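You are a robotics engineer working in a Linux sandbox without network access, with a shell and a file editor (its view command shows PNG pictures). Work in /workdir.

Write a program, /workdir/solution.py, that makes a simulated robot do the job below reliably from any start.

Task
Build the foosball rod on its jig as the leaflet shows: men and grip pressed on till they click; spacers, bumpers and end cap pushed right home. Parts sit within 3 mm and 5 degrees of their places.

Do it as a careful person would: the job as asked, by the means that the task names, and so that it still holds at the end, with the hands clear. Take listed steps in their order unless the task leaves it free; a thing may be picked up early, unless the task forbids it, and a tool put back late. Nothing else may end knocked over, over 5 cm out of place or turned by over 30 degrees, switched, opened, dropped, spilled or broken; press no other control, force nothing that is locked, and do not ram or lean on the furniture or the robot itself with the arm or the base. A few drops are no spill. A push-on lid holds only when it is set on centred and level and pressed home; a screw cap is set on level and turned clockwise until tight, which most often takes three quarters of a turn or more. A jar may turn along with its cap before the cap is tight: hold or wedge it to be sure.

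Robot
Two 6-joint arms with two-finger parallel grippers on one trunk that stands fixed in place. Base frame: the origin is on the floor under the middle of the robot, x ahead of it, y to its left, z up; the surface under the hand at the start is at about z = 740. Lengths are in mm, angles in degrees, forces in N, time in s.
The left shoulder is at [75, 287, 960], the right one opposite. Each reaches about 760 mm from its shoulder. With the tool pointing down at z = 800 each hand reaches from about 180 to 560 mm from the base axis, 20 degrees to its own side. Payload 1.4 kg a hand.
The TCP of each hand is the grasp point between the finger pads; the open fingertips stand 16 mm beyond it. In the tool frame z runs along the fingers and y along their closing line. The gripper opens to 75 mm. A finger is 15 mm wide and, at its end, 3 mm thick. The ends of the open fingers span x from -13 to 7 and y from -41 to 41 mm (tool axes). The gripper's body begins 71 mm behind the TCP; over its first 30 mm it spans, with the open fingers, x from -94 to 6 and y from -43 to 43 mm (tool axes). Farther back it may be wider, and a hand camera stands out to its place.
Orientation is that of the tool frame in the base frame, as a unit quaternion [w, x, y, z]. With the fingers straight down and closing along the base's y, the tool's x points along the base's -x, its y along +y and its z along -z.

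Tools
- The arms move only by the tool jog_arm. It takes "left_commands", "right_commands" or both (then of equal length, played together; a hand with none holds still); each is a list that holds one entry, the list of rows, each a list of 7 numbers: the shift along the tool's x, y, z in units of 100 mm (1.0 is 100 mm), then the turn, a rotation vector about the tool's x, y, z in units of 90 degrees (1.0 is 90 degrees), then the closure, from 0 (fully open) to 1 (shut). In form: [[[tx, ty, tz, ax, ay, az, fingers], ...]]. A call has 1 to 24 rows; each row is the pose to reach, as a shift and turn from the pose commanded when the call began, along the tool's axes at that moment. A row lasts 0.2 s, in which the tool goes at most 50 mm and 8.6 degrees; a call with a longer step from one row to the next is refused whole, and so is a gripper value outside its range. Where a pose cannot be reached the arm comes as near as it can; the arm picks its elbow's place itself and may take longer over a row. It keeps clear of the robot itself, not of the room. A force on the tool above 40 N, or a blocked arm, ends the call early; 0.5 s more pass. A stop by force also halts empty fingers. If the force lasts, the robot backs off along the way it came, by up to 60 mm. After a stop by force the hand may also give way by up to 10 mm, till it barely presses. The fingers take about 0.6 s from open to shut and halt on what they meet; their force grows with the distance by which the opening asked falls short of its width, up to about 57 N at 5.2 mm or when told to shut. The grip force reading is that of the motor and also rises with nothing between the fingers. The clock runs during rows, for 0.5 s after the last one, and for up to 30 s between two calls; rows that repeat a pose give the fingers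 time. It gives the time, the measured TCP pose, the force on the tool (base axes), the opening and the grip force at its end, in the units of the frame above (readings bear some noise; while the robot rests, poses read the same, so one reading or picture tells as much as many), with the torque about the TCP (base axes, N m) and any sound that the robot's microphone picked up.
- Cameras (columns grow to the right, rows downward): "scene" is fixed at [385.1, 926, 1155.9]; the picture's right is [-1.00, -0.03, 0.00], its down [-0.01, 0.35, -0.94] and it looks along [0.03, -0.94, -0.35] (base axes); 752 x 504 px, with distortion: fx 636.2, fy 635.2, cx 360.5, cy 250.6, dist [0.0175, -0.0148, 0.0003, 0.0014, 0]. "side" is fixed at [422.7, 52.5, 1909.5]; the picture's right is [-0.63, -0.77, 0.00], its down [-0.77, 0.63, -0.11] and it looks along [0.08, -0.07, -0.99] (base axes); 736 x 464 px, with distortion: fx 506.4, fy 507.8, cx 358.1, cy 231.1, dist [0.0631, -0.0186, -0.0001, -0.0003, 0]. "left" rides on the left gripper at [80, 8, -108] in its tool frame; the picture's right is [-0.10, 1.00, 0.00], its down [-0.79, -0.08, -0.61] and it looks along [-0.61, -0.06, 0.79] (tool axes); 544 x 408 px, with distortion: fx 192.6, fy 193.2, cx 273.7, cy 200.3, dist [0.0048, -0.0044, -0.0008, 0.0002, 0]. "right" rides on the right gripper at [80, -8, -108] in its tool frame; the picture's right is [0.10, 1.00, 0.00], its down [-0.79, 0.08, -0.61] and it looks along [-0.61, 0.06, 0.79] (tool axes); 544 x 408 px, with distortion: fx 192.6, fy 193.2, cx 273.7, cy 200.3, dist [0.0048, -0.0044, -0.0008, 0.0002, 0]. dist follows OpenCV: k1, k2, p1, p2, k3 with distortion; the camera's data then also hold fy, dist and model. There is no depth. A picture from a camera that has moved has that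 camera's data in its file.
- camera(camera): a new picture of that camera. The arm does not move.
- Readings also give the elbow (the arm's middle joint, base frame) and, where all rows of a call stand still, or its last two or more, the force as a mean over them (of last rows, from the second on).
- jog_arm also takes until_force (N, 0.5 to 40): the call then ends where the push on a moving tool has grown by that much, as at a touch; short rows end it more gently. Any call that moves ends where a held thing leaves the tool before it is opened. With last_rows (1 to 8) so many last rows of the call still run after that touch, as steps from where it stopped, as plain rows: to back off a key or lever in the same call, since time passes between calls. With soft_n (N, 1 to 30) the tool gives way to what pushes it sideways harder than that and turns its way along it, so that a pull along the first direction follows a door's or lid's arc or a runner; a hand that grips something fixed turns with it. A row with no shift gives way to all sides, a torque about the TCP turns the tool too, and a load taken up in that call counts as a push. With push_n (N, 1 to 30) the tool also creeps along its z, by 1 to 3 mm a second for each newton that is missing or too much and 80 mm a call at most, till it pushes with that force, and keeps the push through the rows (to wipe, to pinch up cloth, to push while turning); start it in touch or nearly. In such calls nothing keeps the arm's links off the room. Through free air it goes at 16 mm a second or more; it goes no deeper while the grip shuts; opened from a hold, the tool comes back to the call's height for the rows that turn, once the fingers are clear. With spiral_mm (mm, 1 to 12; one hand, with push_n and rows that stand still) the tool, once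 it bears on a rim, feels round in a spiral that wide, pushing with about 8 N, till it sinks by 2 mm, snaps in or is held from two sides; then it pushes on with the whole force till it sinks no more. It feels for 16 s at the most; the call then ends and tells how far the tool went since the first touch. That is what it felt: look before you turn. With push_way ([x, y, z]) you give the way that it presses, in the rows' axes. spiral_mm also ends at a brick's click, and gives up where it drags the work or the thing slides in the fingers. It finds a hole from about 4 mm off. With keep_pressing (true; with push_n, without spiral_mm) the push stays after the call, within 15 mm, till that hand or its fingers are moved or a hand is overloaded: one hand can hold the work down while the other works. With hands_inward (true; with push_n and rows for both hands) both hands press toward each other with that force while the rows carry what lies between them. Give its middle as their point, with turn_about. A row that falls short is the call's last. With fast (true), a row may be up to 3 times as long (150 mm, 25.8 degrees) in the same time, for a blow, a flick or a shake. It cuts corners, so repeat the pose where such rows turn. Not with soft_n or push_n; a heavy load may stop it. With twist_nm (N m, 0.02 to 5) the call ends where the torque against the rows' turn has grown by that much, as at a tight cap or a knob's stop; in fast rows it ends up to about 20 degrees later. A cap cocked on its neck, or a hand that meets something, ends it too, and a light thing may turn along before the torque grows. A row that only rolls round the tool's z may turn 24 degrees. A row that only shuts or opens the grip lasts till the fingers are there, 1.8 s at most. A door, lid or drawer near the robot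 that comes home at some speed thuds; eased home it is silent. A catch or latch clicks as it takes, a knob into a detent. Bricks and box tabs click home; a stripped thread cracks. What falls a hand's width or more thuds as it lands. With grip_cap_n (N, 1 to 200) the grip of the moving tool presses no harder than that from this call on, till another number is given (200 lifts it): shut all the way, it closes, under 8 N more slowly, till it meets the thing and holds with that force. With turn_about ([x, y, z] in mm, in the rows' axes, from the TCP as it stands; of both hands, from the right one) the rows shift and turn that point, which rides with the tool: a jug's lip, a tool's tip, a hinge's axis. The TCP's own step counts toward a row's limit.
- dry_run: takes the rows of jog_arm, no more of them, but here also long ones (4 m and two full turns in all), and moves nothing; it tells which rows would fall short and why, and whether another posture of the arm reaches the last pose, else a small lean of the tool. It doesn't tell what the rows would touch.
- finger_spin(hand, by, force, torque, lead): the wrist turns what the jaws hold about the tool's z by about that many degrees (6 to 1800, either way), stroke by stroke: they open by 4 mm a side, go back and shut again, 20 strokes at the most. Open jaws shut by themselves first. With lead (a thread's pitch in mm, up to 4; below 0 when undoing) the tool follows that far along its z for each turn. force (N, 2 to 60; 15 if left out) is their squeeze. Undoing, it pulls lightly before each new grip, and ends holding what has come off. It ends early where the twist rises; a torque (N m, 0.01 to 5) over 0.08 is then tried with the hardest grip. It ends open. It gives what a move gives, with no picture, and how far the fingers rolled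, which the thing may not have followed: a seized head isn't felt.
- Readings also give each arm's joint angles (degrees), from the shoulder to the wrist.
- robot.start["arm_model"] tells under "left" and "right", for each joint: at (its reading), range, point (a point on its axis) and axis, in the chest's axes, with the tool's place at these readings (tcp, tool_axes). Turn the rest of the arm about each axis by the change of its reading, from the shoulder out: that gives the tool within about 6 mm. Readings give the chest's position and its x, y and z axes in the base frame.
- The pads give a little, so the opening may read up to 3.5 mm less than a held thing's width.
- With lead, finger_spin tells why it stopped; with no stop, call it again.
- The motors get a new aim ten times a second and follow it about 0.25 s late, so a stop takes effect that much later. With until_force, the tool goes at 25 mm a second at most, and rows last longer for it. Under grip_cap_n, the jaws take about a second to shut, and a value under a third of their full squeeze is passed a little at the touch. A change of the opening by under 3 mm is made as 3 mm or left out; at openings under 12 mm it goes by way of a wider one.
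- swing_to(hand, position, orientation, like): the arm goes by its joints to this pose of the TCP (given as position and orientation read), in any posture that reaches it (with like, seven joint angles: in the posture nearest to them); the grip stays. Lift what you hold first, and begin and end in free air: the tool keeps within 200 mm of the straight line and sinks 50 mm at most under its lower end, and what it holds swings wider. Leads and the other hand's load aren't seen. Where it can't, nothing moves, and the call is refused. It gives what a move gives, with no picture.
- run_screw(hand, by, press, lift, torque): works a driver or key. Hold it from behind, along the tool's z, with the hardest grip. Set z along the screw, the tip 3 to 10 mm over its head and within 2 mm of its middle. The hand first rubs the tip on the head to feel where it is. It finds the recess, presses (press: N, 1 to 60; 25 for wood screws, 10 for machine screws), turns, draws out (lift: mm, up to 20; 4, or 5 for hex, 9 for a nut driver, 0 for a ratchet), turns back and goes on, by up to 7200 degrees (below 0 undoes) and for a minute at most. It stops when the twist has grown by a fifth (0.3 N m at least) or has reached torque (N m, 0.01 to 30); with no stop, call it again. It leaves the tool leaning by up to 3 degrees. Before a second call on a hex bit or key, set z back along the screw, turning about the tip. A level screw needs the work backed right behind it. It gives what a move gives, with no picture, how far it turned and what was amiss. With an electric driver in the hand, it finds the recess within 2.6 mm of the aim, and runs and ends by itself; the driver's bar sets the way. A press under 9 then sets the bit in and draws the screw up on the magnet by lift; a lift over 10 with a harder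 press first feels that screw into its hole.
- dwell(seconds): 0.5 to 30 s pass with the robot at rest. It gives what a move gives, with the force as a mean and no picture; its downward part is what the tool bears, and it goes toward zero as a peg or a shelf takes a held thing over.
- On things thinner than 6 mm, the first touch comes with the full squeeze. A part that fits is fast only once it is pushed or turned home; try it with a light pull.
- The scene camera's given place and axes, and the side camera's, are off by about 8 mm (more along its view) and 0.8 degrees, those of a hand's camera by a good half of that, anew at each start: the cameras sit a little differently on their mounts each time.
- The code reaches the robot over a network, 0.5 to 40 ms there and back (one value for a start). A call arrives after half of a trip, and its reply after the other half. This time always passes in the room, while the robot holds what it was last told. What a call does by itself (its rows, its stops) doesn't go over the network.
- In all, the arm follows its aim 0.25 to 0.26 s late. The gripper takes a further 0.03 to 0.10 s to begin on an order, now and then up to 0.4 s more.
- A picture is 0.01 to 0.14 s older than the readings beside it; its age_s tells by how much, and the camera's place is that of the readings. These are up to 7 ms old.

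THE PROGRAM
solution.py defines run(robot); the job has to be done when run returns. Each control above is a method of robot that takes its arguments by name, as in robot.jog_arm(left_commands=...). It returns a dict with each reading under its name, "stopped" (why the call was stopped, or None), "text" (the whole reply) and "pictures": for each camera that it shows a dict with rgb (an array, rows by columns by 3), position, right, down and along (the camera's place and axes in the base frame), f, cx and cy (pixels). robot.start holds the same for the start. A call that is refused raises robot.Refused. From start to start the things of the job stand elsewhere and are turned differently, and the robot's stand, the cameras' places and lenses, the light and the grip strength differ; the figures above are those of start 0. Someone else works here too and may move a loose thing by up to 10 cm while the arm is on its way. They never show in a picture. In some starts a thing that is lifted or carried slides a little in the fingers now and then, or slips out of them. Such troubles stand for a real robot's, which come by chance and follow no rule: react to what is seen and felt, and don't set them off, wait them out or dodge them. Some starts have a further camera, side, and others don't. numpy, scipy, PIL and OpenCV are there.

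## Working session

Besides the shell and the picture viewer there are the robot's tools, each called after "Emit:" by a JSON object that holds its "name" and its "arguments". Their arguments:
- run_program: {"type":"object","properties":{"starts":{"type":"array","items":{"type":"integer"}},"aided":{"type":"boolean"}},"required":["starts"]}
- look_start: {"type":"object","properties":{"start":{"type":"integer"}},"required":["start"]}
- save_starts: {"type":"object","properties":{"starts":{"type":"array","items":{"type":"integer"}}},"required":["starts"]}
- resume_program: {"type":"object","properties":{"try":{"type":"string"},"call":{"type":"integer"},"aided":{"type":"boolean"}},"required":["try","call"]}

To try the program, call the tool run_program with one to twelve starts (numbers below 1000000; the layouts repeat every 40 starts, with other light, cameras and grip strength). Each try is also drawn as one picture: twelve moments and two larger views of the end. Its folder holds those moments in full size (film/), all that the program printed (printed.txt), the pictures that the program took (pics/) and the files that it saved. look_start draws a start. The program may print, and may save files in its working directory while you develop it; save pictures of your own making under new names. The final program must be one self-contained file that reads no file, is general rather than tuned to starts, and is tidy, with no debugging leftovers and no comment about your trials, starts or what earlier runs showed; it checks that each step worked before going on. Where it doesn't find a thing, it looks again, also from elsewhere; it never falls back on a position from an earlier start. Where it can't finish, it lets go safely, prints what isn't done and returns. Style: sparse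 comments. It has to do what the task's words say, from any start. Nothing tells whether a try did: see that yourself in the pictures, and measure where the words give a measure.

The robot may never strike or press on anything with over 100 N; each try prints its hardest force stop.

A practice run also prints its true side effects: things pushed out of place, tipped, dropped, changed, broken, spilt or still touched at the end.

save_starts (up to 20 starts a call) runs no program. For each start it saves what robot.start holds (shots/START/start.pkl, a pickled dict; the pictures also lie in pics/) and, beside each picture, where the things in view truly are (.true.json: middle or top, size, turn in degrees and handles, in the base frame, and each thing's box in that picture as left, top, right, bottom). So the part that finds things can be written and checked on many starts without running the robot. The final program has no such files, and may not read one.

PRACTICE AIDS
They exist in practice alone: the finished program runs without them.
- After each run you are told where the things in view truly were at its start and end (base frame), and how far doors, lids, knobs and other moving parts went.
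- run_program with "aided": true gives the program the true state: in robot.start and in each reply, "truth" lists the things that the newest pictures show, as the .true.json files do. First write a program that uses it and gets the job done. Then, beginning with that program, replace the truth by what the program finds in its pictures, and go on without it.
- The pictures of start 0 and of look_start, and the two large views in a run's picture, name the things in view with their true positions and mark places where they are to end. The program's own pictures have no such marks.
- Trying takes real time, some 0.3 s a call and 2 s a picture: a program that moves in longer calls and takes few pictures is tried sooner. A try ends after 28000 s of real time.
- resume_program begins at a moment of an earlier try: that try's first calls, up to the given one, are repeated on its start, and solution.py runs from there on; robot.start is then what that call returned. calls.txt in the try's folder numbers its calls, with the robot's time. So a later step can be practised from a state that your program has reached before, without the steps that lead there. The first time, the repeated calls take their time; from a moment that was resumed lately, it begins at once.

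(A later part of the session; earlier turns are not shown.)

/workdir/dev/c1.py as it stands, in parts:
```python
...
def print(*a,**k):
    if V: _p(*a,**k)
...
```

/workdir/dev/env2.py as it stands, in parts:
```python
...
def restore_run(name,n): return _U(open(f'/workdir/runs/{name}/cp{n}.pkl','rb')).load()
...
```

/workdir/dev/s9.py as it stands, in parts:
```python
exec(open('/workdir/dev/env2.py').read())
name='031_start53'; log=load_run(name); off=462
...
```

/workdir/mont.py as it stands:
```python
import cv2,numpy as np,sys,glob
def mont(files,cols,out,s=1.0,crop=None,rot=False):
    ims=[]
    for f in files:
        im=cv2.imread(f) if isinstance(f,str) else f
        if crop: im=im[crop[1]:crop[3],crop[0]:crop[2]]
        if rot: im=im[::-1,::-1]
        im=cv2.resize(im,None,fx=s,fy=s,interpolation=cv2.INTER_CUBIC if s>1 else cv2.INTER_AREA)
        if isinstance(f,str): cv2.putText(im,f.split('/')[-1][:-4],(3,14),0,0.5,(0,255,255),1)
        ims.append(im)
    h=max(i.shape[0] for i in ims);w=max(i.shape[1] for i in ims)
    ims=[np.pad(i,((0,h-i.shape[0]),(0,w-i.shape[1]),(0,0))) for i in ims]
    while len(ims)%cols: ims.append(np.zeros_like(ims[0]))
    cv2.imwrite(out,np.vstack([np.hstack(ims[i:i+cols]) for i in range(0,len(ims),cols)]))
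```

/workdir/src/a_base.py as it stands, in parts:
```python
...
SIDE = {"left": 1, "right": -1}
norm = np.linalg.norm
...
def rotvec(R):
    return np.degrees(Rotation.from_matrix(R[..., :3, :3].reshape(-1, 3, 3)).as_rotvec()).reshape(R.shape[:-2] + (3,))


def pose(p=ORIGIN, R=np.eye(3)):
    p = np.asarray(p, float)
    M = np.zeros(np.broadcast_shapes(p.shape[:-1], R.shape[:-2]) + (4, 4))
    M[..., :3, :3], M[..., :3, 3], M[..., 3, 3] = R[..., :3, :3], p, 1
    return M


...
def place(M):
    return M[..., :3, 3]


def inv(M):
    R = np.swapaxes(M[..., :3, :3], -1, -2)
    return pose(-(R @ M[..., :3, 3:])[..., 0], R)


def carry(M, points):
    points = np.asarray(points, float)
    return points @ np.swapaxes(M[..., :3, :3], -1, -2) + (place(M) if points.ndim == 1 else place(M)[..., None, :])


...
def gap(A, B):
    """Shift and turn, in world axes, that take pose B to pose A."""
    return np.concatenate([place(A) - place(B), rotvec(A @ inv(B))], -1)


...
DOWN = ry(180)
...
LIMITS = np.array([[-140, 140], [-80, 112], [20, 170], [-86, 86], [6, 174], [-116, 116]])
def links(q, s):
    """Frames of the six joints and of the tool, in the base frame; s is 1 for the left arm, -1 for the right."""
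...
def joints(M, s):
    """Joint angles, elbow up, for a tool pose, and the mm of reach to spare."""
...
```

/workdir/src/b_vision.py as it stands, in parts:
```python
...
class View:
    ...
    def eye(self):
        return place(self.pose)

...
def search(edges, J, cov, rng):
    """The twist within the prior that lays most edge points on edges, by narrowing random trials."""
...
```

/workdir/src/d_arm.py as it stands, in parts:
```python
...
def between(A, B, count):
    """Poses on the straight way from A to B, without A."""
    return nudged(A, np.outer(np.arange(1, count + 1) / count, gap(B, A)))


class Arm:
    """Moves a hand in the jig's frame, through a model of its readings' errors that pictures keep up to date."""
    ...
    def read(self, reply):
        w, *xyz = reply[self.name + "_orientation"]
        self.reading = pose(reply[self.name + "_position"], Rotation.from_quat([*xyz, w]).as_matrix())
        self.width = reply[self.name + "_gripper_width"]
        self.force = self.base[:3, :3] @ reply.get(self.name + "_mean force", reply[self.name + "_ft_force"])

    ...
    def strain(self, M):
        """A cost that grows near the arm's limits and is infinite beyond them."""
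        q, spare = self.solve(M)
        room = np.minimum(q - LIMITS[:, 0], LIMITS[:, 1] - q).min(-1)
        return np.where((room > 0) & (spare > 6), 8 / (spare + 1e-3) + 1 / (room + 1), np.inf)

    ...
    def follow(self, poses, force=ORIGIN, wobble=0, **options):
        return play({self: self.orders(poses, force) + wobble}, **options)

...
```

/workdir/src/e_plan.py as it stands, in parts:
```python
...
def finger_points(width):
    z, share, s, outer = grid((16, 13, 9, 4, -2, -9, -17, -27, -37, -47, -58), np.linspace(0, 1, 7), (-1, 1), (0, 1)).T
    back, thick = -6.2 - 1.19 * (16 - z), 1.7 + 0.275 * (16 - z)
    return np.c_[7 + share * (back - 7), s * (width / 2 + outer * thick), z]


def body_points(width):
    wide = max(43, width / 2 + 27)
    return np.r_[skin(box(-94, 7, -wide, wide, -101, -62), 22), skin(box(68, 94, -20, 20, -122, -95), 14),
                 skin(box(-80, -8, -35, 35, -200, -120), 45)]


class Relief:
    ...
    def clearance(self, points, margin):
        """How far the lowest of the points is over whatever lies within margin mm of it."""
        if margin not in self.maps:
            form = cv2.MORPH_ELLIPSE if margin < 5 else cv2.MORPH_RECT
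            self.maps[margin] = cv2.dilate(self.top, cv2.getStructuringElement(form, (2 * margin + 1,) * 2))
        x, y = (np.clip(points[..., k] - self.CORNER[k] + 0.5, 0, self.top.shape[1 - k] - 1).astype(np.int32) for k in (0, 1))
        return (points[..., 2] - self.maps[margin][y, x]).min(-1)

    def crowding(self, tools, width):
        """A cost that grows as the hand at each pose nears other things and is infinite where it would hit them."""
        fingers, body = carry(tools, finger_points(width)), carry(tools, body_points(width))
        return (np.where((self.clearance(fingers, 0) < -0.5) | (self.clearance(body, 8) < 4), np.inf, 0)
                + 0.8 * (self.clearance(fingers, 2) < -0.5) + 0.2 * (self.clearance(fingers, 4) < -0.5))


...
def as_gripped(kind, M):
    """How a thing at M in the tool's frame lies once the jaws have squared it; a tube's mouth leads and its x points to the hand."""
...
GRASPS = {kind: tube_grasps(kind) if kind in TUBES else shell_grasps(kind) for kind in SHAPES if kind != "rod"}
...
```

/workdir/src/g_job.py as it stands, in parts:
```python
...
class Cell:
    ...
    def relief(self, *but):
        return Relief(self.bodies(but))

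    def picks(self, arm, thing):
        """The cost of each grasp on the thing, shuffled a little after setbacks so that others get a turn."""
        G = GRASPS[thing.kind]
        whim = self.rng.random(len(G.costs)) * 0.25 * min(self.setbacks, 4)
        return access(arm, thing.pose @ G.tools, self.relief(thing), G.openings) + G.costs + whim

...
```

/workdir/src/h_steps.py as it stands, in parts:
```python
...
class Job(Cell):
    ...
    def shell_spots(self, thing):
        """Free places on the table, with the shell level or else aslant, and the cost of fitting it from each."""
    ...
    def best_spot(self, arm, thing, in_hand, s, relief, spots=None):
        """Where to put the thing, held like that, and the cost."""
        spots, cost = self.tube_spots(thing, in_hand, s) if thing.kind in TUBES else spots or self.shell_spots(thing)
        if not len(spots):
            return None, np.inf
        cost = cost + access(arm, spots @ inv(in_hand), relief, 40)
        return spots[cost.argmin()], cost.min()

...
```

```bash
cd /workdir; ls runs/*/log.pkl | wc -l; df -h . | tail -1; cat build.py; cat > dev/x11.py <<'E'
def experiment(robot):
    robot = robot._r
    arms = [Arm(robot, n) for n in SIDE]
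    rng = np.random.default_rng(int(abs(robot.start['left_position'][0]) * 10))
    out = []
    for arm, other in (arms, arms[::-1]):
        other.follow(between(other.goal, pose([270, 390 * other.s, 960], DOWN), 10))
        arm.follow(between(arm.goal, pose([400, 250 * arm.s, 900], DOWN), 10))
        q0 = joints(arm.aim, arm.s)[0]
        q = rng.uniform(*LIMITS.T, (400000, 6))
        M = links(q, arm.s)[-1]
        p = place(M)
        w = carry(M, [-44, 0, -166.3])
        ok = (p[:, 0] > 270) & (p[:, 0] < 520) & (p[:, 1] * arm.s > -260) & (p[:, 1] * arm.s < 620) & (p[:, 2] > 745) & (p[:, 2] < 950) & (M[:, 2, 2] < -0.2)
        ok &= (np.abs(joints(M, arm.s)[0] - q).max(1) < 0.1) & (w[:, 0] < 330)
        for qq in q[ok][:350]:
            path = links(q0 + np.outer(np.arange(1, 13) / 12, qq - q0), arm.s)[-1]
            steps = inv(arm.aim) @ path
            try:
                r = robot.dry_run(**{arm.name + "_commands": [np.c_[place(steps) / 100, rotvec(steps) / 90, np.zeros(12)].tolist()]})
                out.append((arm.s, q0, qq, r['text']))
            except robot.Refused as e:
                out.append((arm.s, q0, qq, 'REFUSED ' + str(e)))
        _pk.dump(out, open('dry.pkl', 'wb'))
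E
python3 build.py dev/x11.py
```

```text
97
/dev/vda        252G   17G   65G  20% /
import sys,glob,re
src=''.join(open(f).read() for f in sorted(glob.glob('/workdir/src/[a-y]_*.py')))
if sys.argv[1:]==['final']:
    src=''.join(l for l in src.splitlines(True) if not l.rstrip().endswith('#D'))
else:
    src+=open('/workdir/dev/z_dev.py').read()
    for f in sys.argv[1:]: src+='\n'+open(f).read()
compile(src,'solution.py','exec')
open('/workdir/solution.py','w').write(src); print(len(src.splitlines()),'lines')
2290 lines
```

Emit:
{"name": "run_program", "arguments": {"starts": [0,1]}}

```text
start 0: the program ran to its end; ended at 39 s after 704 calls; force stops 0; side effects: none; picture: runs/033_start0/film.png
truly, at the start (base frame, mm): plain man shell middle [363.0, 291.0, 747.0], turned 36.0 degrees; plain man shell middle [444.0, 150.0, 747.0], turned -96.0 degrees; plain man shell middle [591.0, 377.0, 747.0], turned -125.0 degrees; plain man shell middle [435.0, 76.0, 747.0], turned -104.0 degrees; plain man shell middle [440.0, -4.0, 747.0], turned -99.0 degrees; spare foosball rod middle [679.0, -30.0, 770.0], turned 0.0 degrees; spacer ring middle [414.0, 351.0, 758.0], turned 172.0 degrees; rod bumper middle [410.0, 390.0, 769.0], turned -28.0 degrees; rod end cap middle [474.0, 365.0, 768.0], turned 90.0 degrees; spacer ring middle [445.0, -412.0, 757.0], turned 166.0 degrees; rod bumper middle [410.0, -450.0, 769.0], turned 24.0 degrees; striped man shell middle [424.0, -69.0, 747.0], turned -87.0 degrees; striped man shell middle [447.0, -121.0, 747.0], turned -90.0 degrees; striped man shell middle [427.0, -194.0, 747.0], turned -99.0 degrees; striped man shell middle [448.0, -253.0, 747.0], turned -89.0 degrees; striped man shell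 middle [569.0, -392.0, 747.0], turned 74.0 degrees
truly, at the end (base frame, mm): plain man shell middle [363.0, 291.0, 747.0], turned 36.0 degrees; plain man shell middle [444.0, 150.0, 747.0], turned -96.0 degrees; plain man shell middle [591.0, 377.0, 747.0], turned -125.0 degrees; plain man shell middle [435.0, 76.0, 747.0], turned -104.0 degrees; plain man shell middle [440.0, -4.0, 747.0], turned -99.0 degrees; spare foosball rod middle [679.0, -30.0, 770.0], turned 0.0 degrees; spacer ring middle [414.0, 351.0, 758.0], turned 172.0 degrees; rod bumper middle [410.0, 390.0, 769.0], turned -28.0 degrees; rod end cap middle [474.0, 365.0, 768.0], turned 90.0 degrees; spacer ring middle [445.0, -412.0, 757.0], turned 166.0 degrees; rod bumper middle [410.0, -450.0, 769.0], turned 24.0 degrees; striped man shell middle [424.0, -69.0, 747.0], turned -87.0 degrees; striped man shell middle [447.0, -121.0, 747.0], turned -90.0 degrees; striped man shell middle [427.0, -194.0, 747.0], turned -99.0 degrees; striped man shell middle [448.0, -253.0, 747.0], turned -89.0 degrees; striped man shell middle [569.0, -392.0, 747.0], turned 74.0 degrees
== end 0 t=0 cpu=5

start 1: the program ran to its end; ended at 35 s after 704 calls; force stops 0; side effects: none; picture: runs/033_start1/film.png
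truly, at the start (base frame, mm): plain man shell middle [349.0, 354.0, 747.0], turned 157.0 degrees; plain man shell middle [429.0, 357.0, 747.0], turned -172.0 degrees; plain man shell middle [531.0, 542.0, 747.0], turned 100.0 degrees; plain man shell middle [374.0, 227.0, 747.0], turned 100.0 degrees; plain man shell middle [399.0, 135.0, 747.0], turned -85.0 degrees; spare foosball rod middle [629.0, 120.0, 770.0], turned 0.0 degrees; spacer ring middle [360.0, 485.0, 769.0], turned 180.0 degrees; rod bumper middle [360.0, 540.0, 769.0], turned -28.0 degrees; rod end cap middle [424.0, 515.0, 768.0], turned 90.0 degrees; spacer ring middle [360.0, -245.0, 769.0], turned 0.0 degrees; rod bumper middle [360.0, -300.0, 769.0], turned 24.0 degrees; striped man shell middle [376.0, -23.0, 747.0], turned -87.0 degrees; striped man shell middle [382.0, -169.0, 747.0], turned -83.0 degrees; striped man shell middle [367.0, 51.0, 747.0], turned -86.0 degrees; striped man shell middle [381.0, -92.0, 747.0], turned -79.0 degrees; striped man shell middle [522.0, -279.0, 747.0], turned 132.0 degrees
truly, at the end (base frame, mm): plain man shell middle [349.0, 354.0, 747.0], turned 157.0 degrees; plain man shell middle [429.0, 357.0, 747.0], turned -172.0 degrees; plain man shell middle [531.0, 542.0, 747.0], turned 100.0 degrees; plain man shell middle [374.0, 227.0, 747.0], turned 100.0 degrees; plain man shell middle [399.0, 135.0, 747.0], turned -85.0 degrees; spare foosball rod middle [629.0, 120.0, 770.0], turned 0.0 degrees; spacer ring middle [360.0, 485.0, 769.0], turned 180.0 degrees; rod bumper middle [360.0, 540.0, 769.0], turned -28.0 degrees; rod end cap middle [424.0, 515.0, 768.0], turned 90.0 degrees; spacer ring middle [360.0, -245.0, 769.0], turned 0.0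 degrees; rod bumper middle [360.0, -300.0, 769.0], turned 24.0 degrees; striped man shell middle [376.0, -23.0, 747.0], turned -87.0 degrees; striped man shell middle [382.0, -169.0, 747.0], turned -83.0 degrees; striped man shell middle [367.0, 51.0, 747.0], turned -86.0 degrees; striped man shell middle [381.0, -92.0, 747.0], turned -79.0 degrees; striped man shell middle [522.0, -279.0, 747.0], turned 132.0 degrees
== end 0 t=0 cpu=5
```

```bash
cd /workdir; cat > /tmp/a.py <<'E'
exec(open('/workdir/dev/env2.py').read())
import re,collections
D=pickle.load(open('runs/033_start0/dry.pkl','rb'))+pickle.load(open('runs/033_start1/dry.pkl','rb'))
print(len(D))
c=collections.Counter(re.sub(r'[-\d.]+','N',d[3])[:400] for d in D)
for k,v in c.most_common(12): print(v,repr(k))
print([d[3] for d in D if 'body' in d[3]][:3])
E
python3 /tmp/a.py
```

```text
1400
1278 'every row is in reach'
33 "left hand would fall short: row N (row N: the arm would meet the robot's body; short by N mm and N degrees; no clear posture reaches the last pose from here; it does with the tool turned by [N, N, N] degrees about the base axes)"
24 "right hand would fall short: row N (row N: the arm would meet the robot's body; short by N mm and N degrees; no clear posture reaches the last pose from here; it does with the tool turned by [N, N, N] degrees about the base axes)"
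16 "right hand would fall short: row N, N (row N: the arm would meet the robot's body; short by N mm and N degrees; no clear posture reaches the last pose from here; it does with the tool turned by [N, N, N] degrees about the base axes)"
13 "left hand would fall short: row N, N (row N: the arm would meet the robot's body; short by N mm and N degrees; no clear posture reaches the last pose from here; it does with the tool turned by [N, N, N] degrees about the base axes)"
5 "left hand would fall short: row N, N, N (row N: the arm would meet the robot's body; short by N mm and N degrees; no clear posture reaches the last pose from here; it does with the tool turned by [N, N, N] degrees about the base axes)"
5 'left hand would fall short: row N (row N: joint N at its end (N is at the shoulder); short by N mm and N degrees; another posture of the arm reaches the last pose)'
3 "left hand would fall short: row N (row N: the arm would meet the robot's body; short by N mm and N degrees; no clear posture reaches the last pose from here)"
3 "right hand would fall short: row N, N, N, N (row N: the arm would meet the robot's body; short by N mm and N degrees; no clear posture reaches the last pose from here; it does with the tool turned by [N, N, N] degrees about the base axes)"
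2 "left hand would fall short: row N, N (row N: the arm would meet the robot's body; short by N mm and N degrees; no clear posture reaches the last pose from here)"
2 "right hand would fall short: row N (row N: the arm can't take that pose from this posture; short by N mm and N degrees; another posture of the arm reaches the last pose)"
2 "right hand would fall short: row N, N (row N: the arm would meet the robot's body; short by N mm and N degrees; no clear posture reaches the last pose from here)"
["left hand would fall short: row 10, 11, 12 (row 10: the arm would meet the robot's body; short by 16.0 mm and 5.0 degrees; no clear posture reaches the last pose from here; it does with the tool turned by [-9.0, 27.0, -11.0] degrees about the base axes)", "left hand would fall short: row 11, 12 (row 11: the arm would meet the robot's body; short by 9.0 mm and 3.0 degrees; no clear posture reaches the last pose from here; it does with the tool turned by [1.0, 30.0, 3.0] degrees about the base axes)", "left hand would fall short: row 10, 11, 12 (row 10: the arm would meet the robot's body; short by 6.0 mm and 2.0 degrees; no clear posture reaches the last pose from here; it does with the tool turned by [-7.0, 13.0, 4.0] degrees about the base axes)"]
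```

```bash
cd /workdir; cat > /tmp/a.py <<'E'
exec(open('/workdir/dev/env2.py').read())
import re,collections
D=pickle.load(open('runs/033_start0/dry.pkl','rb'))+pickle.load(open('runs/033_start1/dry.pkl','rb'))
Q=[];Y=[]
for s,q0,q,t in D:
    path=q0+np.outer(np.arange(1,13)/12,q-q0)
    if t.startswith('every'):
        Q+=list(path[6:]);Y+=[0]*6
    elif 'body' in t:
        k=int(re.search(r'\(row (\d+)',t).group(1))
        Q+=[path[k-1],path[k-2]];Y+=[1,0]
        if re.search(r'12 \(',t) and k<12: Q+=[path[11]];Y+=[1]
Q=np.array(Q);Y=np.array(Y)
pickle.dump((Q,Y),open('/tmp/qy.pkl','wb'))
B=Q[Y==1]
F=links(B,1)
o=np.argsort(B[:,2])
for i in o: print(B[i].round(), place(F[2])[i].round(), place(F[3])[i].round(),place(F[-1])[i].round())
E
python3 /tmp/a.py | awk 'NR%2==1'
```

```text
[ 83.  85.  50.  53. 157. -62.] [ 96.  19. 982.] [ 124. -195.  852.] [ 286. -139.  753.]
[ 76.  65.  53.  66. 164.  39.] [ 123.   48. 1070.] [ 183. -189. 1007.] [ 319. -108.  862.]
[ 81.  74.  68.   5. 162.  -9.] [ 104.   29. 1031.] [ 136. -165.  873.] [ 298. -166.  749.]
[ 78.  54.  72.  31. 136. 111.] [ 110.   72. 1116.] [ 160. -156. 1020.] [ 271. -235.  826.]
[ 72.  52.  74.  34. 132. 102.] [ 131.   84. 1124.] [ 204. -139. 1032.] [ 309. -200.  825.]
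[ 72.  62.  84.  56. 130. -35.] [ 136.   59. 1085.] [ 193. -121.  918.] [282.  14. 758.]
[ 68.  68.  94. -23. 164. -84.] [ 158.   55. 1060.] [208. -71. 847.] [386. -53. 785.]
[ 68.  61.  95.  60. 135. -46.] [ 152.   67. 1088.] [209. -78. 889.] [294.  90. 771.]
[ 74.  54.  98.  23. 161.  92.] [ 123.   75. 1114.] [167. -85. 925.] [309. -61. 756.]
[ 73.  54. 102. -20. 143. -43.] [ 130.   76. 1114.] [177. -71. 915.] [ 345. -103.  785.]
[ 77.  38. 106.  37. 135. -47.] [ 100.  123. 1169.] [ 142.  -66. 1008.] [272.  -4. 839.]
[ 74.  51. 109.   6. 156.  29.] [ 123.   84. 1127.] [162. -50. 917.] [300.  -9. 752.]
[ 49.  52. 110.  62. 146.  62.] [ 212.  128. 1121.] [299.  29. 906.] [284. 222. 779.]
[ 80.  53. 111.   1. 162.  31.] [ 101.   73. 1119.] [123. -50. 900.] [272. -23. 749.]
[ 52.  55. 112.  62. 151.  67.] [ 204.  114. 1113.] [275.  22. 889.] [281. 221. 777.]
[ 70.  45. 116.  46. 142. -68.] [ 131.  107. 1148.] [179. -22. 936.] [298. 108. 816.]
[-44.  44. 118.  41.  48. -27.] [ 208.  441. 1149.] [303. 532. 935.] [284. 380. 756.]
[ 72.  45. 119.  18. 156. 103.] [ 124.  104. 1147.] [164. -16. 929.] [292.  22. 748.]
[ 64.  55. 121. -65.  86. -37.] [ 163.   87. 1111.] [197.  19. 870.] [ 303. -166.  749.]
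[ 66.  59. 122. -73. 106.  87.] [ 161.   75. 1095.] [184.  24. 849.] [ 282. -188.  772.]
[  71.   49.  122.  -19.  154. -102.] [ 132.   93. 1133.] [164.   2. 900.] [342.   2. 808.]
[ 46.  39. 123.  37. 142.  61.] [ 187.  166. 1166.] [279.  70. 952.] [296. 208. 764.]
[ 76.  47. 125. -34. 163.  56.] [ 112.   93. 1140.] [134.   1. 906.] [299. -49. 772.]
[-43.  25. 127.  67.  27. -84.] [ 158.  391. 1198.] [ 280.  505. 1010.] [277. 328. 865.]
[ 45.  46. 130.  18. 157.  29.] [ 210.  151. 1142.] [263.  98. 901.] [311. 255. 758.]
[-40.  54. 131.  58.  34.  71.] [ 239.  450. 1116.] [268. 475. 866.] [276. 271. 818.]
[ 48.  48. 134.  14. 163.  31.] [ 204.  138. 1136.] [239. 100. 889.] [303. 258. 762.]
[ 59.  42. 135.  29. 159.  79.] [ 161.  130. 1155.] [198.  67. 914.] [276. 210. 761.]
[ 55.  61. 136. -33. 147. -64.] [ 204.   96. 1090.] [198. 104. 838.] [341. 181. 707.]
[ 65.  19. 136.  48. 160.  93.] [ 105.  205. 1210.] [ 172.   62. 1014.] [271. 181. 853.]
[ 55.  56. 137. -54. 163. 114.] [ 195.  104. 1109.] [197. 101. 856.] [385.  86. 745.]
[ 37.  37. 138.  29. 157.  36.] [ 203.  193. 1171.] [268. 144. 932.] [275. 318. 799.]
[ 57.  26. 139.   4. 151.  25.] [ 133.  186. 1198.] [198.  84. 977.] [309. 162. 801.]
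[ 61.  52. 141. -79. 122. -67.] [ 170.  100. 1122.] [172.  96. 870.] [362.   7. 776.]
[ 63.  16. 143. -18. 140.  65.] [ 103.  217. 1214.] [ 169.   90. 1006.] [314.  32. 830.]
[ 57.  14. 144. -13. 124.  78.] [ 107.  229. 1216.] [ 187.  107. 1010.] [305.  32. 811.]
[ 51.  14. 144. -17. 115.  71.] [ 113.  235. 1216.] [ 204.  121. 1011.] [317.  32. 812.]
[ 54.  50. 145. -53. 165.  10.] [ 191.  121. 1130.] [188. 125. 878.] [341. 184. 752.]
[ 58.  14. 145.  21. 124. -84.] [ 106.  228. 1216.] [ 181.  108. 1007.] [287. 185. 820.]
[ 26.  16. 146.  14. 154.  34.] [ 143.  259. 1214.] [261. 202. 999.] [298. 338. 828.]
[ 56.  15. 147. -27. 118.  25.] [ 109.  227. 1215.] [ 183.  115. 1002.] [309.  35. 812.]
[-27.  25. 148.   5.  34. -27.] [ 178.  361. 1199.] [258. 402. 963.] [286. 274. 778.]
[-45.  17. 149.  -5.  49. -10.] [ 128.  367. 1213.] [213. 452. 991.] [304. 398. 783.]
[ 47.  -6. 149.  26. 141.  62.] [  56.  305. 1223.] [ 187.  161. 1063.] [277. 219. 854.]
[ 55.  13. 149. -24. 117.  76.] [ 105.  236. 1218.] [ 181.  127. 1003.] [299.  22. 816.]
[ 55.  57. 150. -36. 162. -63.] [ 197.  102. 1105.] [165. 149. 859.] [302. 250. 770.]
[ 43.   5. 150.  -4. 116.  56.] [  90.  272. 1223.] [ 206.  164. 1027.] [303. 128. 806.]
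[-37.  41. 150.  21.  23.  96.] [ 214.  418. 1159.] [222. 423. 907.] [285. 258. 820.]
[ 71.  72. 151. -65. 166. -88.] [ 150.   45. 1044.] [109. 160. 823.] [280. 193. 757.]
[ 42.  26. 152.  -3. 161.  26.] [ 159.  210. 1198.] [212. 161. 956.] [296. 289. 806.]
[ 22.  11. 152.  -5.  97.  21.] [ 125.  273. 1219.] [ 245.  224. 1003.] [295. 207. 765.]
[ 44.   7. 152.  11. 160.  54.] [  96.  266. 1222.] [ 202.  165. 1016.] [303. 267. 849.]
[  1.  47. 153. -57.  17.  58.] [ 273.  298. 1140.] [246. 298. 890.] [279. 128. 807.]
[-51.  46. 153. -82.  73. -83.] [ 193.  462. 1144.] [178. 444. 893.] [320. 607. 775.]
[-50.  16. 154. -11.  46. -11.] [ 119.  369. 1214.] [186. 448. 984.] [290. 400. 783.]
[ 42.   4. 155.   3.  90. -93.] [  88.  275. 1223.] [ 195.  179. 1016.] [281. 162. 788.]
[-47.  49. 156. -71. 102. 104.] [ 209.  459. 1134.] [176. 424. 887.] [306. 554. 724.]
[ 43.  16. 157. -21. 154.  13.] [ 126.  238. 1214.] [192. 176. 979.] [318. 257. 821.]
[ 30.  14. 158.   4. 167.  40.] [ 131.  259. 1217.] [214. 212. 983.] [271. 359. 842.]
[ 50.  18. 158. -44. 106.  19.] [ 127.  221. 1210.] [175. 165. 969.] [294.  77. 776.]
[-10.   5. 159. -10.  95.  20.] [ 104.  308. 1223.] [ 226.  330. 1003.] [292. 343. 768.]
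[-37.  26. 160. -38.  37.   1.] [ 170.  382. 1197.] [196. 402. 947.] [318. 327. 775.]
[-46.  -8. 160. -10.  39. -15.] [  49.  288. 1221.] [ 164.  408. 1032.] [307. 382. 856.]
[-16.  31. 161. -58. 139. -19.] [ 210.  342. 1187.] [219. 344. 935.] [277. 500. 786.]
[-58.  38. 162. -66.  26.  22.] [ 157.  454. 1169.] [143. 432. 918.] [312. 405. 796.]
[-52.  51. 162. -83. 104. 112.] [ 199.  476. 1127.] [148. 411. 889.] [271. 568. 745.]
[ 64.  17. 163. -55. 151. -18.] [ 102.  214. 1213.] [129. 158. 969.] [307. 141. 854.]
[-72.  34. 163. -13.  24. 114.] [ 112.  460. 1178.] [107. 445. 927.] [271. 403. 821.]
[ 34.   4. 164.   2. 114. -98.] [  90.  279. 1223.] [183. 216. 998.] [280. 279. 794.]
[ 51.  49. 164. -83. 148. -95.] [ 199.  130. 1132.] [145. 196. 895.] [334. 225. 816.]
[ 53.  18. 165. -53. 108.  20.] [ 119.  220. 1212.] [149. 180. 964.] [273.  75. 783.]
[-12.   3. 165. -17.  96.  21.] [  94.  307. 1224.] [199. 329. 995.] [274. 346. 763.]
[ 69.   4. 166. -11. 154. -76.] [  74.  263. 1223.] [110. 170. 992.] [277. 204. 886.]
[-51. -11. 167. -16.  35. -17.] [  41.  276. 1219.] [ 138.  397. 1020.] [292. 381. 857.]
[  4. -25. 168.  -5.  55. -21.] [ -30.  307. 1200.] [ 165.  292. 1040.] [273. 201. 848.]
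[ 56.  10. 168. -26. 140.  84.] [  98.  244. 1220.] [135. 190. 976.] [271. 167. 785.]
[ 21.   7. 169. -24. 117.  70.] [ 110.  281. 1222.] [179. 254. 981.] [281. 255. 759.]
[ 45.  38. 170. -28. 162. -94.] [ 189.  173. 1169.] [147. 214. 924.] [271. 334. 840.]
```

```bash
cd /workdir; cat > /tmp/a.py <<'E'
exec(open('/workdir/dev/env2.py').read())
from scipy.optimize import minimize, differential_evolution
Q,Y=pickle.load(open('/tmp/qy.pkl','rb'))
ex=np.array([[68,51,67,54,127,75],[68,59,54,57,124,75],[65,42,84,53,132,72],[-42,-1,164,-25,44,-33],[-38,-4,165,-28,50,-25],[41,2,149,-5,117,30]],float)
F=links(Q,1)
def pts(F):
    T=F[-1]
    P={'elbow':place(F[2]),'fore':(place(F[2])+place(F[3]))/2,'w3':place(F[3]),'w4':place(F[4]),'w5':place(F[5]),'upper':(place(F[1])+place(F[2]))/2,'el2':carry(F[2],[0,0,60.]),'fore2':carry(F[2],[120,0,60.])}
    for x in (-130,-90,-44,0,40,80):
        for z in (-200,-160,-110,-60):
            P[f't{x},{z}']=carry(T,[x,0.,z])
    for x in (0,40,74,110):
        for y,z in ((0,-60),(0,60),(60,0),(-60,0),(0,-100),(0,100)):
            P[f'f3 {x},{y},{z}']=carry(F[3],[x,y*1.,z])
            P[f'f4 {x-74},{y},{z}']=carry(F[4],[x-74,y*1.,z])
    return P
P=pts(F)
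left=Y.copy()
for it in range(6):
    res=[]
    for n,p in P.items():
        for nm,d in (('x',p[:,0]),('r0',np.hypot(p[:,0],p[:,1])),('rs',np.hypot(p[:,0]-60,p[:,1]-300)),('ds',norm(p-[60,300,940],axis=1)),('ds2',norm(p-[60,300,880],axis=1)),('r150',np.hypot(p[:,0],np.maximum(np.abs(p[:,1])-120,0)))):
            th=np.sort(d[Y==0])[3]
            res.append((((d<th)&(left==1)).sum(),n,nm,th,d<th))
    res.sort(key=lambda r:-r[0])
    print(left.sum(),[(r[0],r[1],r[2],round(r[3])) for r in res[:6]])
    left=left*(~res[0][4])
E
python3 /tmp/a.py
```

```text
155 [(np.int64(18), 't0,-200', 'r150', 118), (np.int64(16), 't0,-160', 'r150', 152), (np.int64(16), 't40,-160', 'r0', 160), (np.int64(16), 'f4 -74,0,-100', 'r150', 67), (np.int64(15), 't0,-110', 'r150', 192), (np.int64(14), 't0,-200', 'r0', 138)]
137 [(np.int64(10), 't40,-160', 'r0', 160), (np.int64(9), 't0,-160', 'ds2', 156), (np.int64(9), 'f3 40,0,60', 'ds2', 211), (np.int64(9), 'f4 -34,0,60', 'ds2', 217), (np.int64(9), 'f3 40,60,0', 'ds2', 170), (np.int64(9), 'f3 40,-60,0', 'ds2', 170)]
127 [(np.int64(9), 't0,-160', 'ds2', 156), (np.int64(9), 'f3 40,0,60', 'ds2', 211), (np.int64(9), 'f4 -34,0,60', 'ds2', 217), (np.int64(9), 'f3 40,60,0', 'ds2', 170), (np.int64(9), 'f3 40,-60,0', 'ds2', 170), (np.int64(9), 'f3 40,0,100', 'ds2', 246)]
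118 [(np.int64(6), 't-130,-60', 'rs', 130), (np.int64(6), 't-90,-60', 'rs', 156), (np.int64(6), 't-44,-60', 'rs', 177), (np.int64(5), 't-130,-110', 'rs', 119), (np.int64(5), 't-90,-110', 'rs', 140), (np.int64(5), 't-90,-60', 'x', 181)]
112 [(np.int64(5), 't80,-110', 'r150', 160), (np.int64(5), 'f4 0,-60,0', 'r0', 138), (np.int64(5), 'f3 110,-60,0', 'r0', 118), (np.int64(4), 'elbow', 'r0', 134), (np.int64(4), 'upper', 'r150', 104), (np.int64(4), 't-130,-200', 'r0', 104)]
107 [(np.int64(5), 'f4 0,-60,0', 'r0', 138), (np.int64(5), 'f3 110,-60,0', 'r0', 118), (np.int64(4), 'elbow', 'r0', 134), (np.int64(4), 'upper', 'r150', 104), (np.int64(4), 't-130,-200', 'r0', 104), (np.int64(4), 't-130,-160', 'r0', 131)]
```

```bash
cd /workdir; python3 -c "
import cv2
a=cv2.imread('start0/pics/000_scene.png');b=cv2.imread('start0/pics/000_side.png')
import numpy as np
h=504
b=cv2.resize(b,(int(b.shape[1]*h/b.shape[0]),h))
cv2.imwrite('v/a.png',np.hstack([a,b]))"
```

```text
(no output)
```

View /workdir/v/a.png

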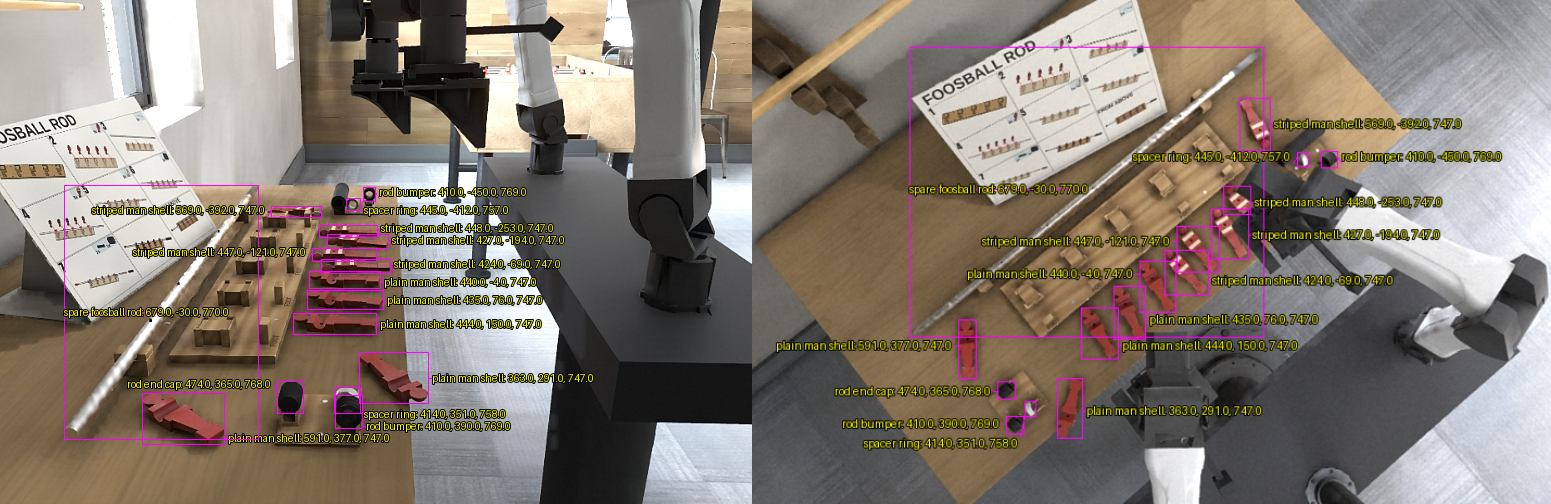

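```bash
cd /workdir; cat > /tmp/b.py <<'E'
exec(open('/tmp/a.py').read().split('left=Y.copy()')[0])
left=Y.copy()
def boxd(p,x0,z0,z1,y0=420): return norm(np.maximum(np.c_[p[:,0]-x0,np.abs(p[:,1])-y0,np.maximum(p[:,2]-z1,z0-p[:,2])],0),axis=1)
for t in (0.25,0.75): P[f'fore{t}']=place(F[2])*(1-t)+place(F[3])*t
for x in (60,100,120): 
    for z in (-130,-110,-90): P[f't{x},{z}']=carry(F[-1],[x,0.,z])
for it in range(6):
    res=[]
    for n,p in P.items():
        for nm,d in [((x0,z0,z1),boxd(p,x0,z0,z1)) for x0 in (60,100,130) for z0,z1 in ((800,860),(830,895),(800,895),(850,930),(700,960),(850,1000))]+[('rs',np.hypot(p[:,0]-60,p[:,1]-300)),('ds',norm(p-[60,300,940],axis=1))]:
            th=np.sort(d[Y==0])[3]
            res.append((int(((d<th)&(left==1)).sum()),n,nm,th,d<th))
    res.sort(key=lambda r:-r[0])
    print(left.sum(),[(r[0],r[1],r[2],round(r[3])) for r in res[:6]])
    left=left*(~res[0][4])
E
python3 /tmp/b.py
```

```text
155 [(56, 'w3', (130, 800, 860), 76), (55, 'f3 0,0,60', (130, 830, 895), 92), (55, 'f3 0,0,60', (130, 800, 895), 92), (54, 'f3 0,0,60', (100, 800, 860), 130), (51, 'w3', (100, 800, 860), 96), (50, 't80,-160', (130, 800, 895), 16)]
99 [(42, 't80,-160', (130, 800, 895), 16), (38, 't80,-160', (100, 800, 860), 45), (38, 't80,-160', (130, 800, 860), 18), (38, 't80,-160', (130, 830, 895), 16), (37, 't100,-130', (130, 800, 860), 21), (35, 't60,-130', (130, 800, 860), 45)]
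57 [(15, 'w5', (130, 800, 860), 68), (14, 'w4', (130, 800, 860), 52), (13, 'w4', (100, 800, 860), 78), (13, 'w5', (100, 800, 860), 91), (13, 't-44,-160', (100, 800, 860), 82), (13, 't-44,-160', (130, 800, 860), 55)]
42 [(11, 't120,-130', (130, 800, 860), 9), (8, 't100,-130', (130, 800, 860), 21), (7, 'f3 74,-60,0', (100, 800, 860), 39), (7, 't120,-110', (130, 800, 860), 13), (6, 'f4 -74,-60,0', (100, 800, 860), 12), (5, 't-44,-200', (130, 800, 860), 42)]
31 [(7, 'f3 74,-60,0', (100, 800, 860), 39), (6, 'f4 -74,-60,0', (100, 800, 860), 12), (5, 't-44,-200', (130, 800, 860), 42), (5, 'f3 0,0,60', (100, 800, 860), 130), (5, 'f3 0,0,60', (130, 800, 860), 103), (5, 'f3 40,-60,0', (100, 800, 860), 49)]
24 [(2, 't-130,-60', 'rs', 130), (2, 't-90,-60', 'rs', 156), (2, 't-44,-60', 'rs', 177), (2, 'f4 -74,60,0', (60, 800, 860), 97), (2, 'f4 -74,60,0', (100, 800, 860), 70), (2, 'f4 -74,60,0', (100, 830, 895), 61)]
```

```bash
cd /workdir; cat > /tmp/b.py <<'E'
exec(open('/tmp/a.py').read().split('def pts')[0])
def boxd(p,x0,z0,z1): return norm(np.maximum(np.c_[p[:,0]-x0,np.maximum(p[:,2]-z1,z0-p[:,2])],0),axis=1)
sel=(place(F[3])[:,0]<330)
F=[f[sel] for f in F]; Y=Y[sel]; print(len(Y),Y.sum())
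def margin(x,F):
    x0,z0,z1,r1,r2,cx,cz,r3,dx,dz,r4=x
    return np.min([boxd(place(F[3]),x0,z0,z1)-r1,boxd(place(F[4]),x0,z0,z1)-r2,boxd(carry(F[-1],[cx,0,cz]),x0,z0,z1)-r3,boxd(carry(F[-1],[dx,0,dz]),x0,z0,z1)-r4],0)
def loss(x):
    m=margin(x,F); return np.minimum(np.logaddexp(0,np.where(Y==1,m,-m)/3),4)@np.where(Y==1,3,1)
r=differential_evolution(loss,[(100,170),(780,860),(850,910),(30,110),(30,110),(40,130),(-200,-90),(10,70),(-100,40),(-220,-60),(10,80)],seed=0,maxiter=250,popsize=12,tol=1e-4)
print(r.x.round(),r.fun)
m=margin(r.x,F)
for t in (-5,0,5,10,15,20,30): print(t,(m[Y==1]>t).sum(),(m[Y==0]<t).sum())
print(margin(r.x,links(ex,1)))
print(np.c_[Q[sel][(Y==1)&(m>8)],m[(Y==1)&(m>8)]].round())
E
time python3 /tmp/b.py
```

```text
5698 155
[ 169.  787.  850.   45.   30.   79. -113.   19.  -37.  -60.   70.] 245.09627246226842
-5 31 38
0 7 64
5 0 108
10 0 158
15 0 234
20 0 317
30 0 485
[ 5.24  3.31  2.55 -3.61  3.27  0.51]
[]
real	0m43.499s
user	0m42.409s
sys	0m0.085s
```

```bash
cd /workdir; grep -n -A22 "restage striped" runs/032_start102/log.txt | cut -c1-170 | head -60; ls runs/032_start102
```

```text
254:restage striped at [   1. -372.   -1.] right grasp 71 cost 4.1
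255-    travel [ 0.6  0.4  0.6 -0.  -0.2  0.1]
256-    [pic 151]    look right 0.54 899 [ 0.8 -1.1  1.1 -0.2  0.2 -0.2] sd [0.24 0.12 0.18]
257-    refind 0.62 240 [ 1.5 -1.1 -0.8  0.8 -0.1  0. ]
258-    [pic 153]    look right 0.45 740 [-0.7 -0.7  0.3  0.   0.1 -0.1] sd [0.31 0.08 0.23]
259-    refind 0.58 248 [ 2.2 -0.7 -0.2  0.  -0.   0.1]
260-    settle 1 [[0.4, -0.7, 0.7]]
261-    settle 1 [[-0.6, 0.0, -0.4]]
262-    gripped 29.4 0 [ 0.2  0.3 -0.6  0.2 -0.6  0.4]
263-    [pic 160]    in hand 2 0.65 378 [ 0.8 -0.3  1.7 -0.1  9.4 -1. ] 0.53 0.53 0.65 0.63 0.63
264-    look right 0.52 715 [-0.4  0.8  0.5  0.   0.1  0. ] sd [0.28 0.1  0.2 ]
265-Trouble with the rod: there is no place to put the striped shell.
266-== checkpoint 160 t=243.2 cpu=37
267-Trouble with the rod: there is no place to put the striped shell.
268-== checkpoint 164 t=249.0 cpu=38
269-Trouble with the rod: there is no place to put the striped shell.
270-== checkpoint 168 t=254.0 cpu=38
271-Trouble with the rod: there is no place to put the striped shell.
272-== checkpoint 172 t=259.0 cpu=38
273-Trouble with the rod: there is no place to put the striped shell.
274-== checkpoint 176 t=263.9 cpu=38
275-Trouble with the rod: there is no place to put the striped shell.
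276-== checkpoint 180 t=268.9 cpu=38
calls.txt
cp105.pkl
cp123.pkl
cp149.pkl
cp160.pkl
cp164.pkl
cp168.pkl
cp172.pkl
cp176.pkl
cp180.pkl
cp188.pkl
cp24.pkl
cp44.pkl
cp63.pkl
cp84.pkl
film
film.png
log.pkl
log.txt
pics
printed.txt
solution.py
```

View /workdir/runs/032_start102/film.png

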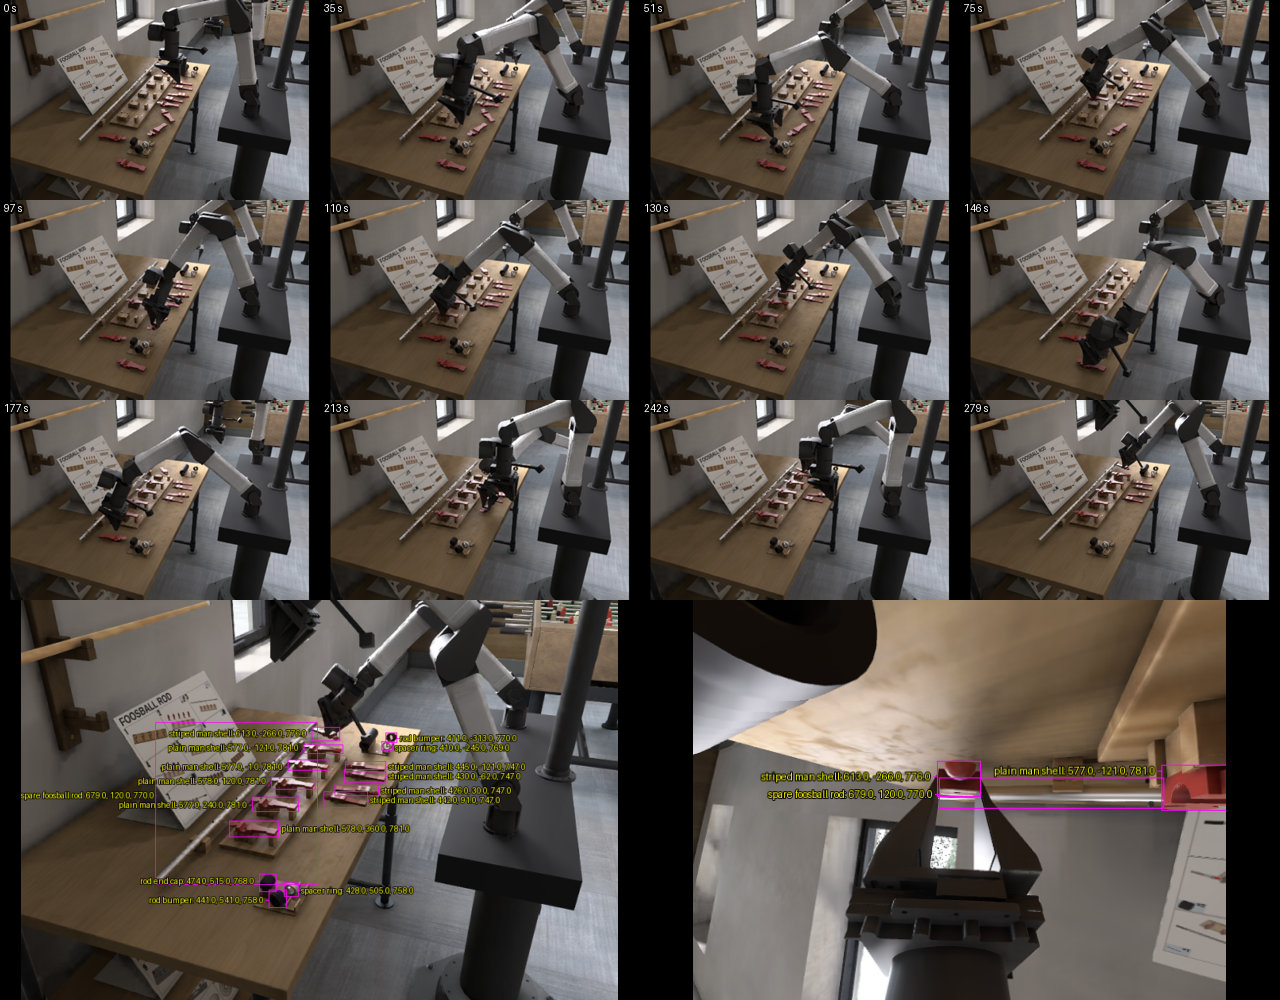

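```bash
cd /workdir; cat > /tmp/a.py <<'E'
exec(open('/workdir/dev/env2.py').read())
job=restore_run('032_start102',160)
arm=job.arms[1]; t=arm.held
print(gap(arm.tool,np.eye(4)), arm.q, arm.in_hand.round(2), t.pose.round(2))
spots,cost=job.shell_spots(t)
print(len(spots))
T=spots@inv(arm.in_hand)
st=arm.strain(T); cam=place(T@arm.mount)[:,2]
rel=job.relief(t)
print('strain ok',np.isfinite(st).sum(),'cam',(cam>0).sum(),'both',(np.isfinite(st)&(cam>0)).sum(), 'crowd ok',np.isfinite(rel.crowding(T,40)).sum())
k=np.isfinite(st)&(cam>0)
print(np.c_[place(spots),rotvec(spots),cam,rel.clearance(carry(T,finger_points(40)),0),rel.clearance(carry(T,body_points(40)),8)][k][:30].round())
print(np.unique(place(spots[:200])[:,1],return_counts=True))
job=restore_run('032_start102',149)
arm=job.arms[1]; t=[t for t in job.things if norm(place(t.pose)[:2]-[1,-372])<5][0]
p=job.picks(arm,t); G=GRASPS['striped']
for k in np.argsort(p)[:12]:
    T=t.pose@G.tools[k]
    b=job.best_spot(arm,t,as_gripped('striped',inv(G.tools[k])),-1,job.relief(t))
    print(k,p[k].round(1),T[:3,2].round(2),T[:3,0].round(2),place(b[0]).round(),rotvec(b[0]).round(),b[1].round(1))
E
python3 /tmp/a.py
```

```text
[  -3.12 -371.74   44.84   37.67  129.82  -15.44] [ 13.16  47.84  90.58   4.89 123.16  33.  ] [[ 0.58 -0.02 -0.82  9.35]
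 [-0.01 -1.    0.01 -0.44]
 [-0.82  0.   -0.58 17.38]
 [ 0.    0.    0.    1.  ]] [[  -0.84   -0.52    0.14    1.72]
 [   0.52   -0.85   -0.08 -375.18]
 [   0.16    0.      0.99   26.01]
 [   0.      0.      0.      1.  ]]
1500
strain ok 41 cam 1000 both 23 crowd ok 454
[[-150.   40.    0.    0.    0.  -75.   14.    2.  -14.]
 [-135.   40.    0.    0.    0.  -75.   14.    2.  -44.]
 [-120.   40.    0.    0.    0.  -75.   14.  -14.  -44.]
 [-150.   60.    0.    0.    0.  -75.   14.    2.  -14.]
 [-135.   60.    0.    0.    0.  -75.   14.    2.  -15.]
 [-150.   80.    0.    0.    0.  -75.   14.    2.   -8.]
 [-135.   40.    4.    0.    0.  -75.   18.    6.  -40.]
 [-150.   60.    4.    0.    0.  -75.   18.    6.  -10.]
 [-132.   44.   15.   43.  -18.  -43.   28.   -3.  -15.]
 [-132.   64.   15.   43.  -18.  -43.   28.    1.  -15.]
 [-132.  104.   15.   43.  -18.  -43.   28.    1.  -51.]
 [-132.  124.   15.   43.  -18.  -43.   28.    1.  -51.]
 [-132.  144.   15.   43.  -18.  -43.   28.    1.  -40.]
 [-130.   41.   15.   38.  -29.  -71.   28.    1.  -18.]
 [-145.   61.   15.   38.  -29.  -71.   28.    1.  -11.]
 [-115.   61.   15.   38.  -29.  -71.   28.    1.  -15.]
 [-130.   81.   15.   38.  -29.  -71.   28.    1.  -11.]
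 [-145.  101.   15.   38.  -29.  -71.   28.    1.  -19.]
 [-145.  121.   15.   38.  -29.  -71.   28.    1.  -19.]
 [-115.  121.   15.   38.  -29.  -71.   28.    1.  -42.]
 [-130.  141.   15.   38.  -29.  -71.   28.    1.  -23.]
 [-145.  161.   15.   38.  -29.  -71.   28.    1.   -4.]
 [-115.  161.   15.   38.  -29.  -71.   28.    1.  -27.]]
(array([-320., -300.,   20.,   40.,   60.,   80.,  100.,  120.,  140.,  160.,  180.,  200.,  220.,  240.,  260.,  280.,  300.,  320.,  340.]), array([ 1,  6,  5, 13, 13, 13, 13, 13, 13, 13, 11, 13, 13, 13, 12, 12, 12, 10,  1]))
33 0.8 [ 0.27 -0.35 -0.9 ] [-0.54  0.71 -0.44] [-132.   44.   15.] [ 43. -18. -43.] 4.4
161 1.5 [ 0.37 -0.48 -0.8 ] [-0.48  0.63 -0.6 ] [-132.   44.   15.] [ 43. -18. -43.] 4.4
159 1.8 [ 0.27 -0.35 -0.9 ] [-0.54  0.71 -0.44] [-132.   44.   15.] [ 43. -18. -43.] 4.4
67 1.9 [ 0.51 -0.33 -0.8 ] [-0.67  0.43 -0.6 ] [-146.   64.   15.] [ 43. -18. -43.] 4.4
63 1.9 [ 0.37 -0.24 -0.9 ] [-0.76  0.48 -0.44] [-132.   44.   15.] [ 43. -18. -43.] 4.4
71 2.0 [ 0.61 -0.39 -0.69] [-0.59  0.37 -0.72] [-150.   40.    0.] [  0.   0. -75.] 2.2
289 2.3 [ 0.44 -0.57 -0.69] [-0.42  0.55 -0.72] [-130.   81.   15.] [ 38. -29. -71.] 4.7
287 2.4 [ 0.37 -0.48 -0.8 ] [-0.48  0.63 -0.6 ] [-132.   44.   15.] [ 43. -18. -43.] 4.4
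189 2.7 [ 0.37 -0.24 -0.9 ] [-0.76  0.48 -0.44] [-132.   44.   15.] [ 43. -18. -43.] 4.4
98 2.9 [ 0.42 -0.14 -0.9 ] [-0.86  0.27 -0.44] [-132.   44.   15.] [ 43. -18. -43.] 4.4
62 3.2 [ 0.14 -0.42 -0.9 ] [-0.27  0.86 -0.44] [-132.   44.   15.] [ 43. -18. -43.] 4.4
48 3.4 [ 0.07 -0.18 -0.98] [ 0.29 -0.94  0.19] [-150. -300.    0.] [ 0.  0. 20.] 0.9
```

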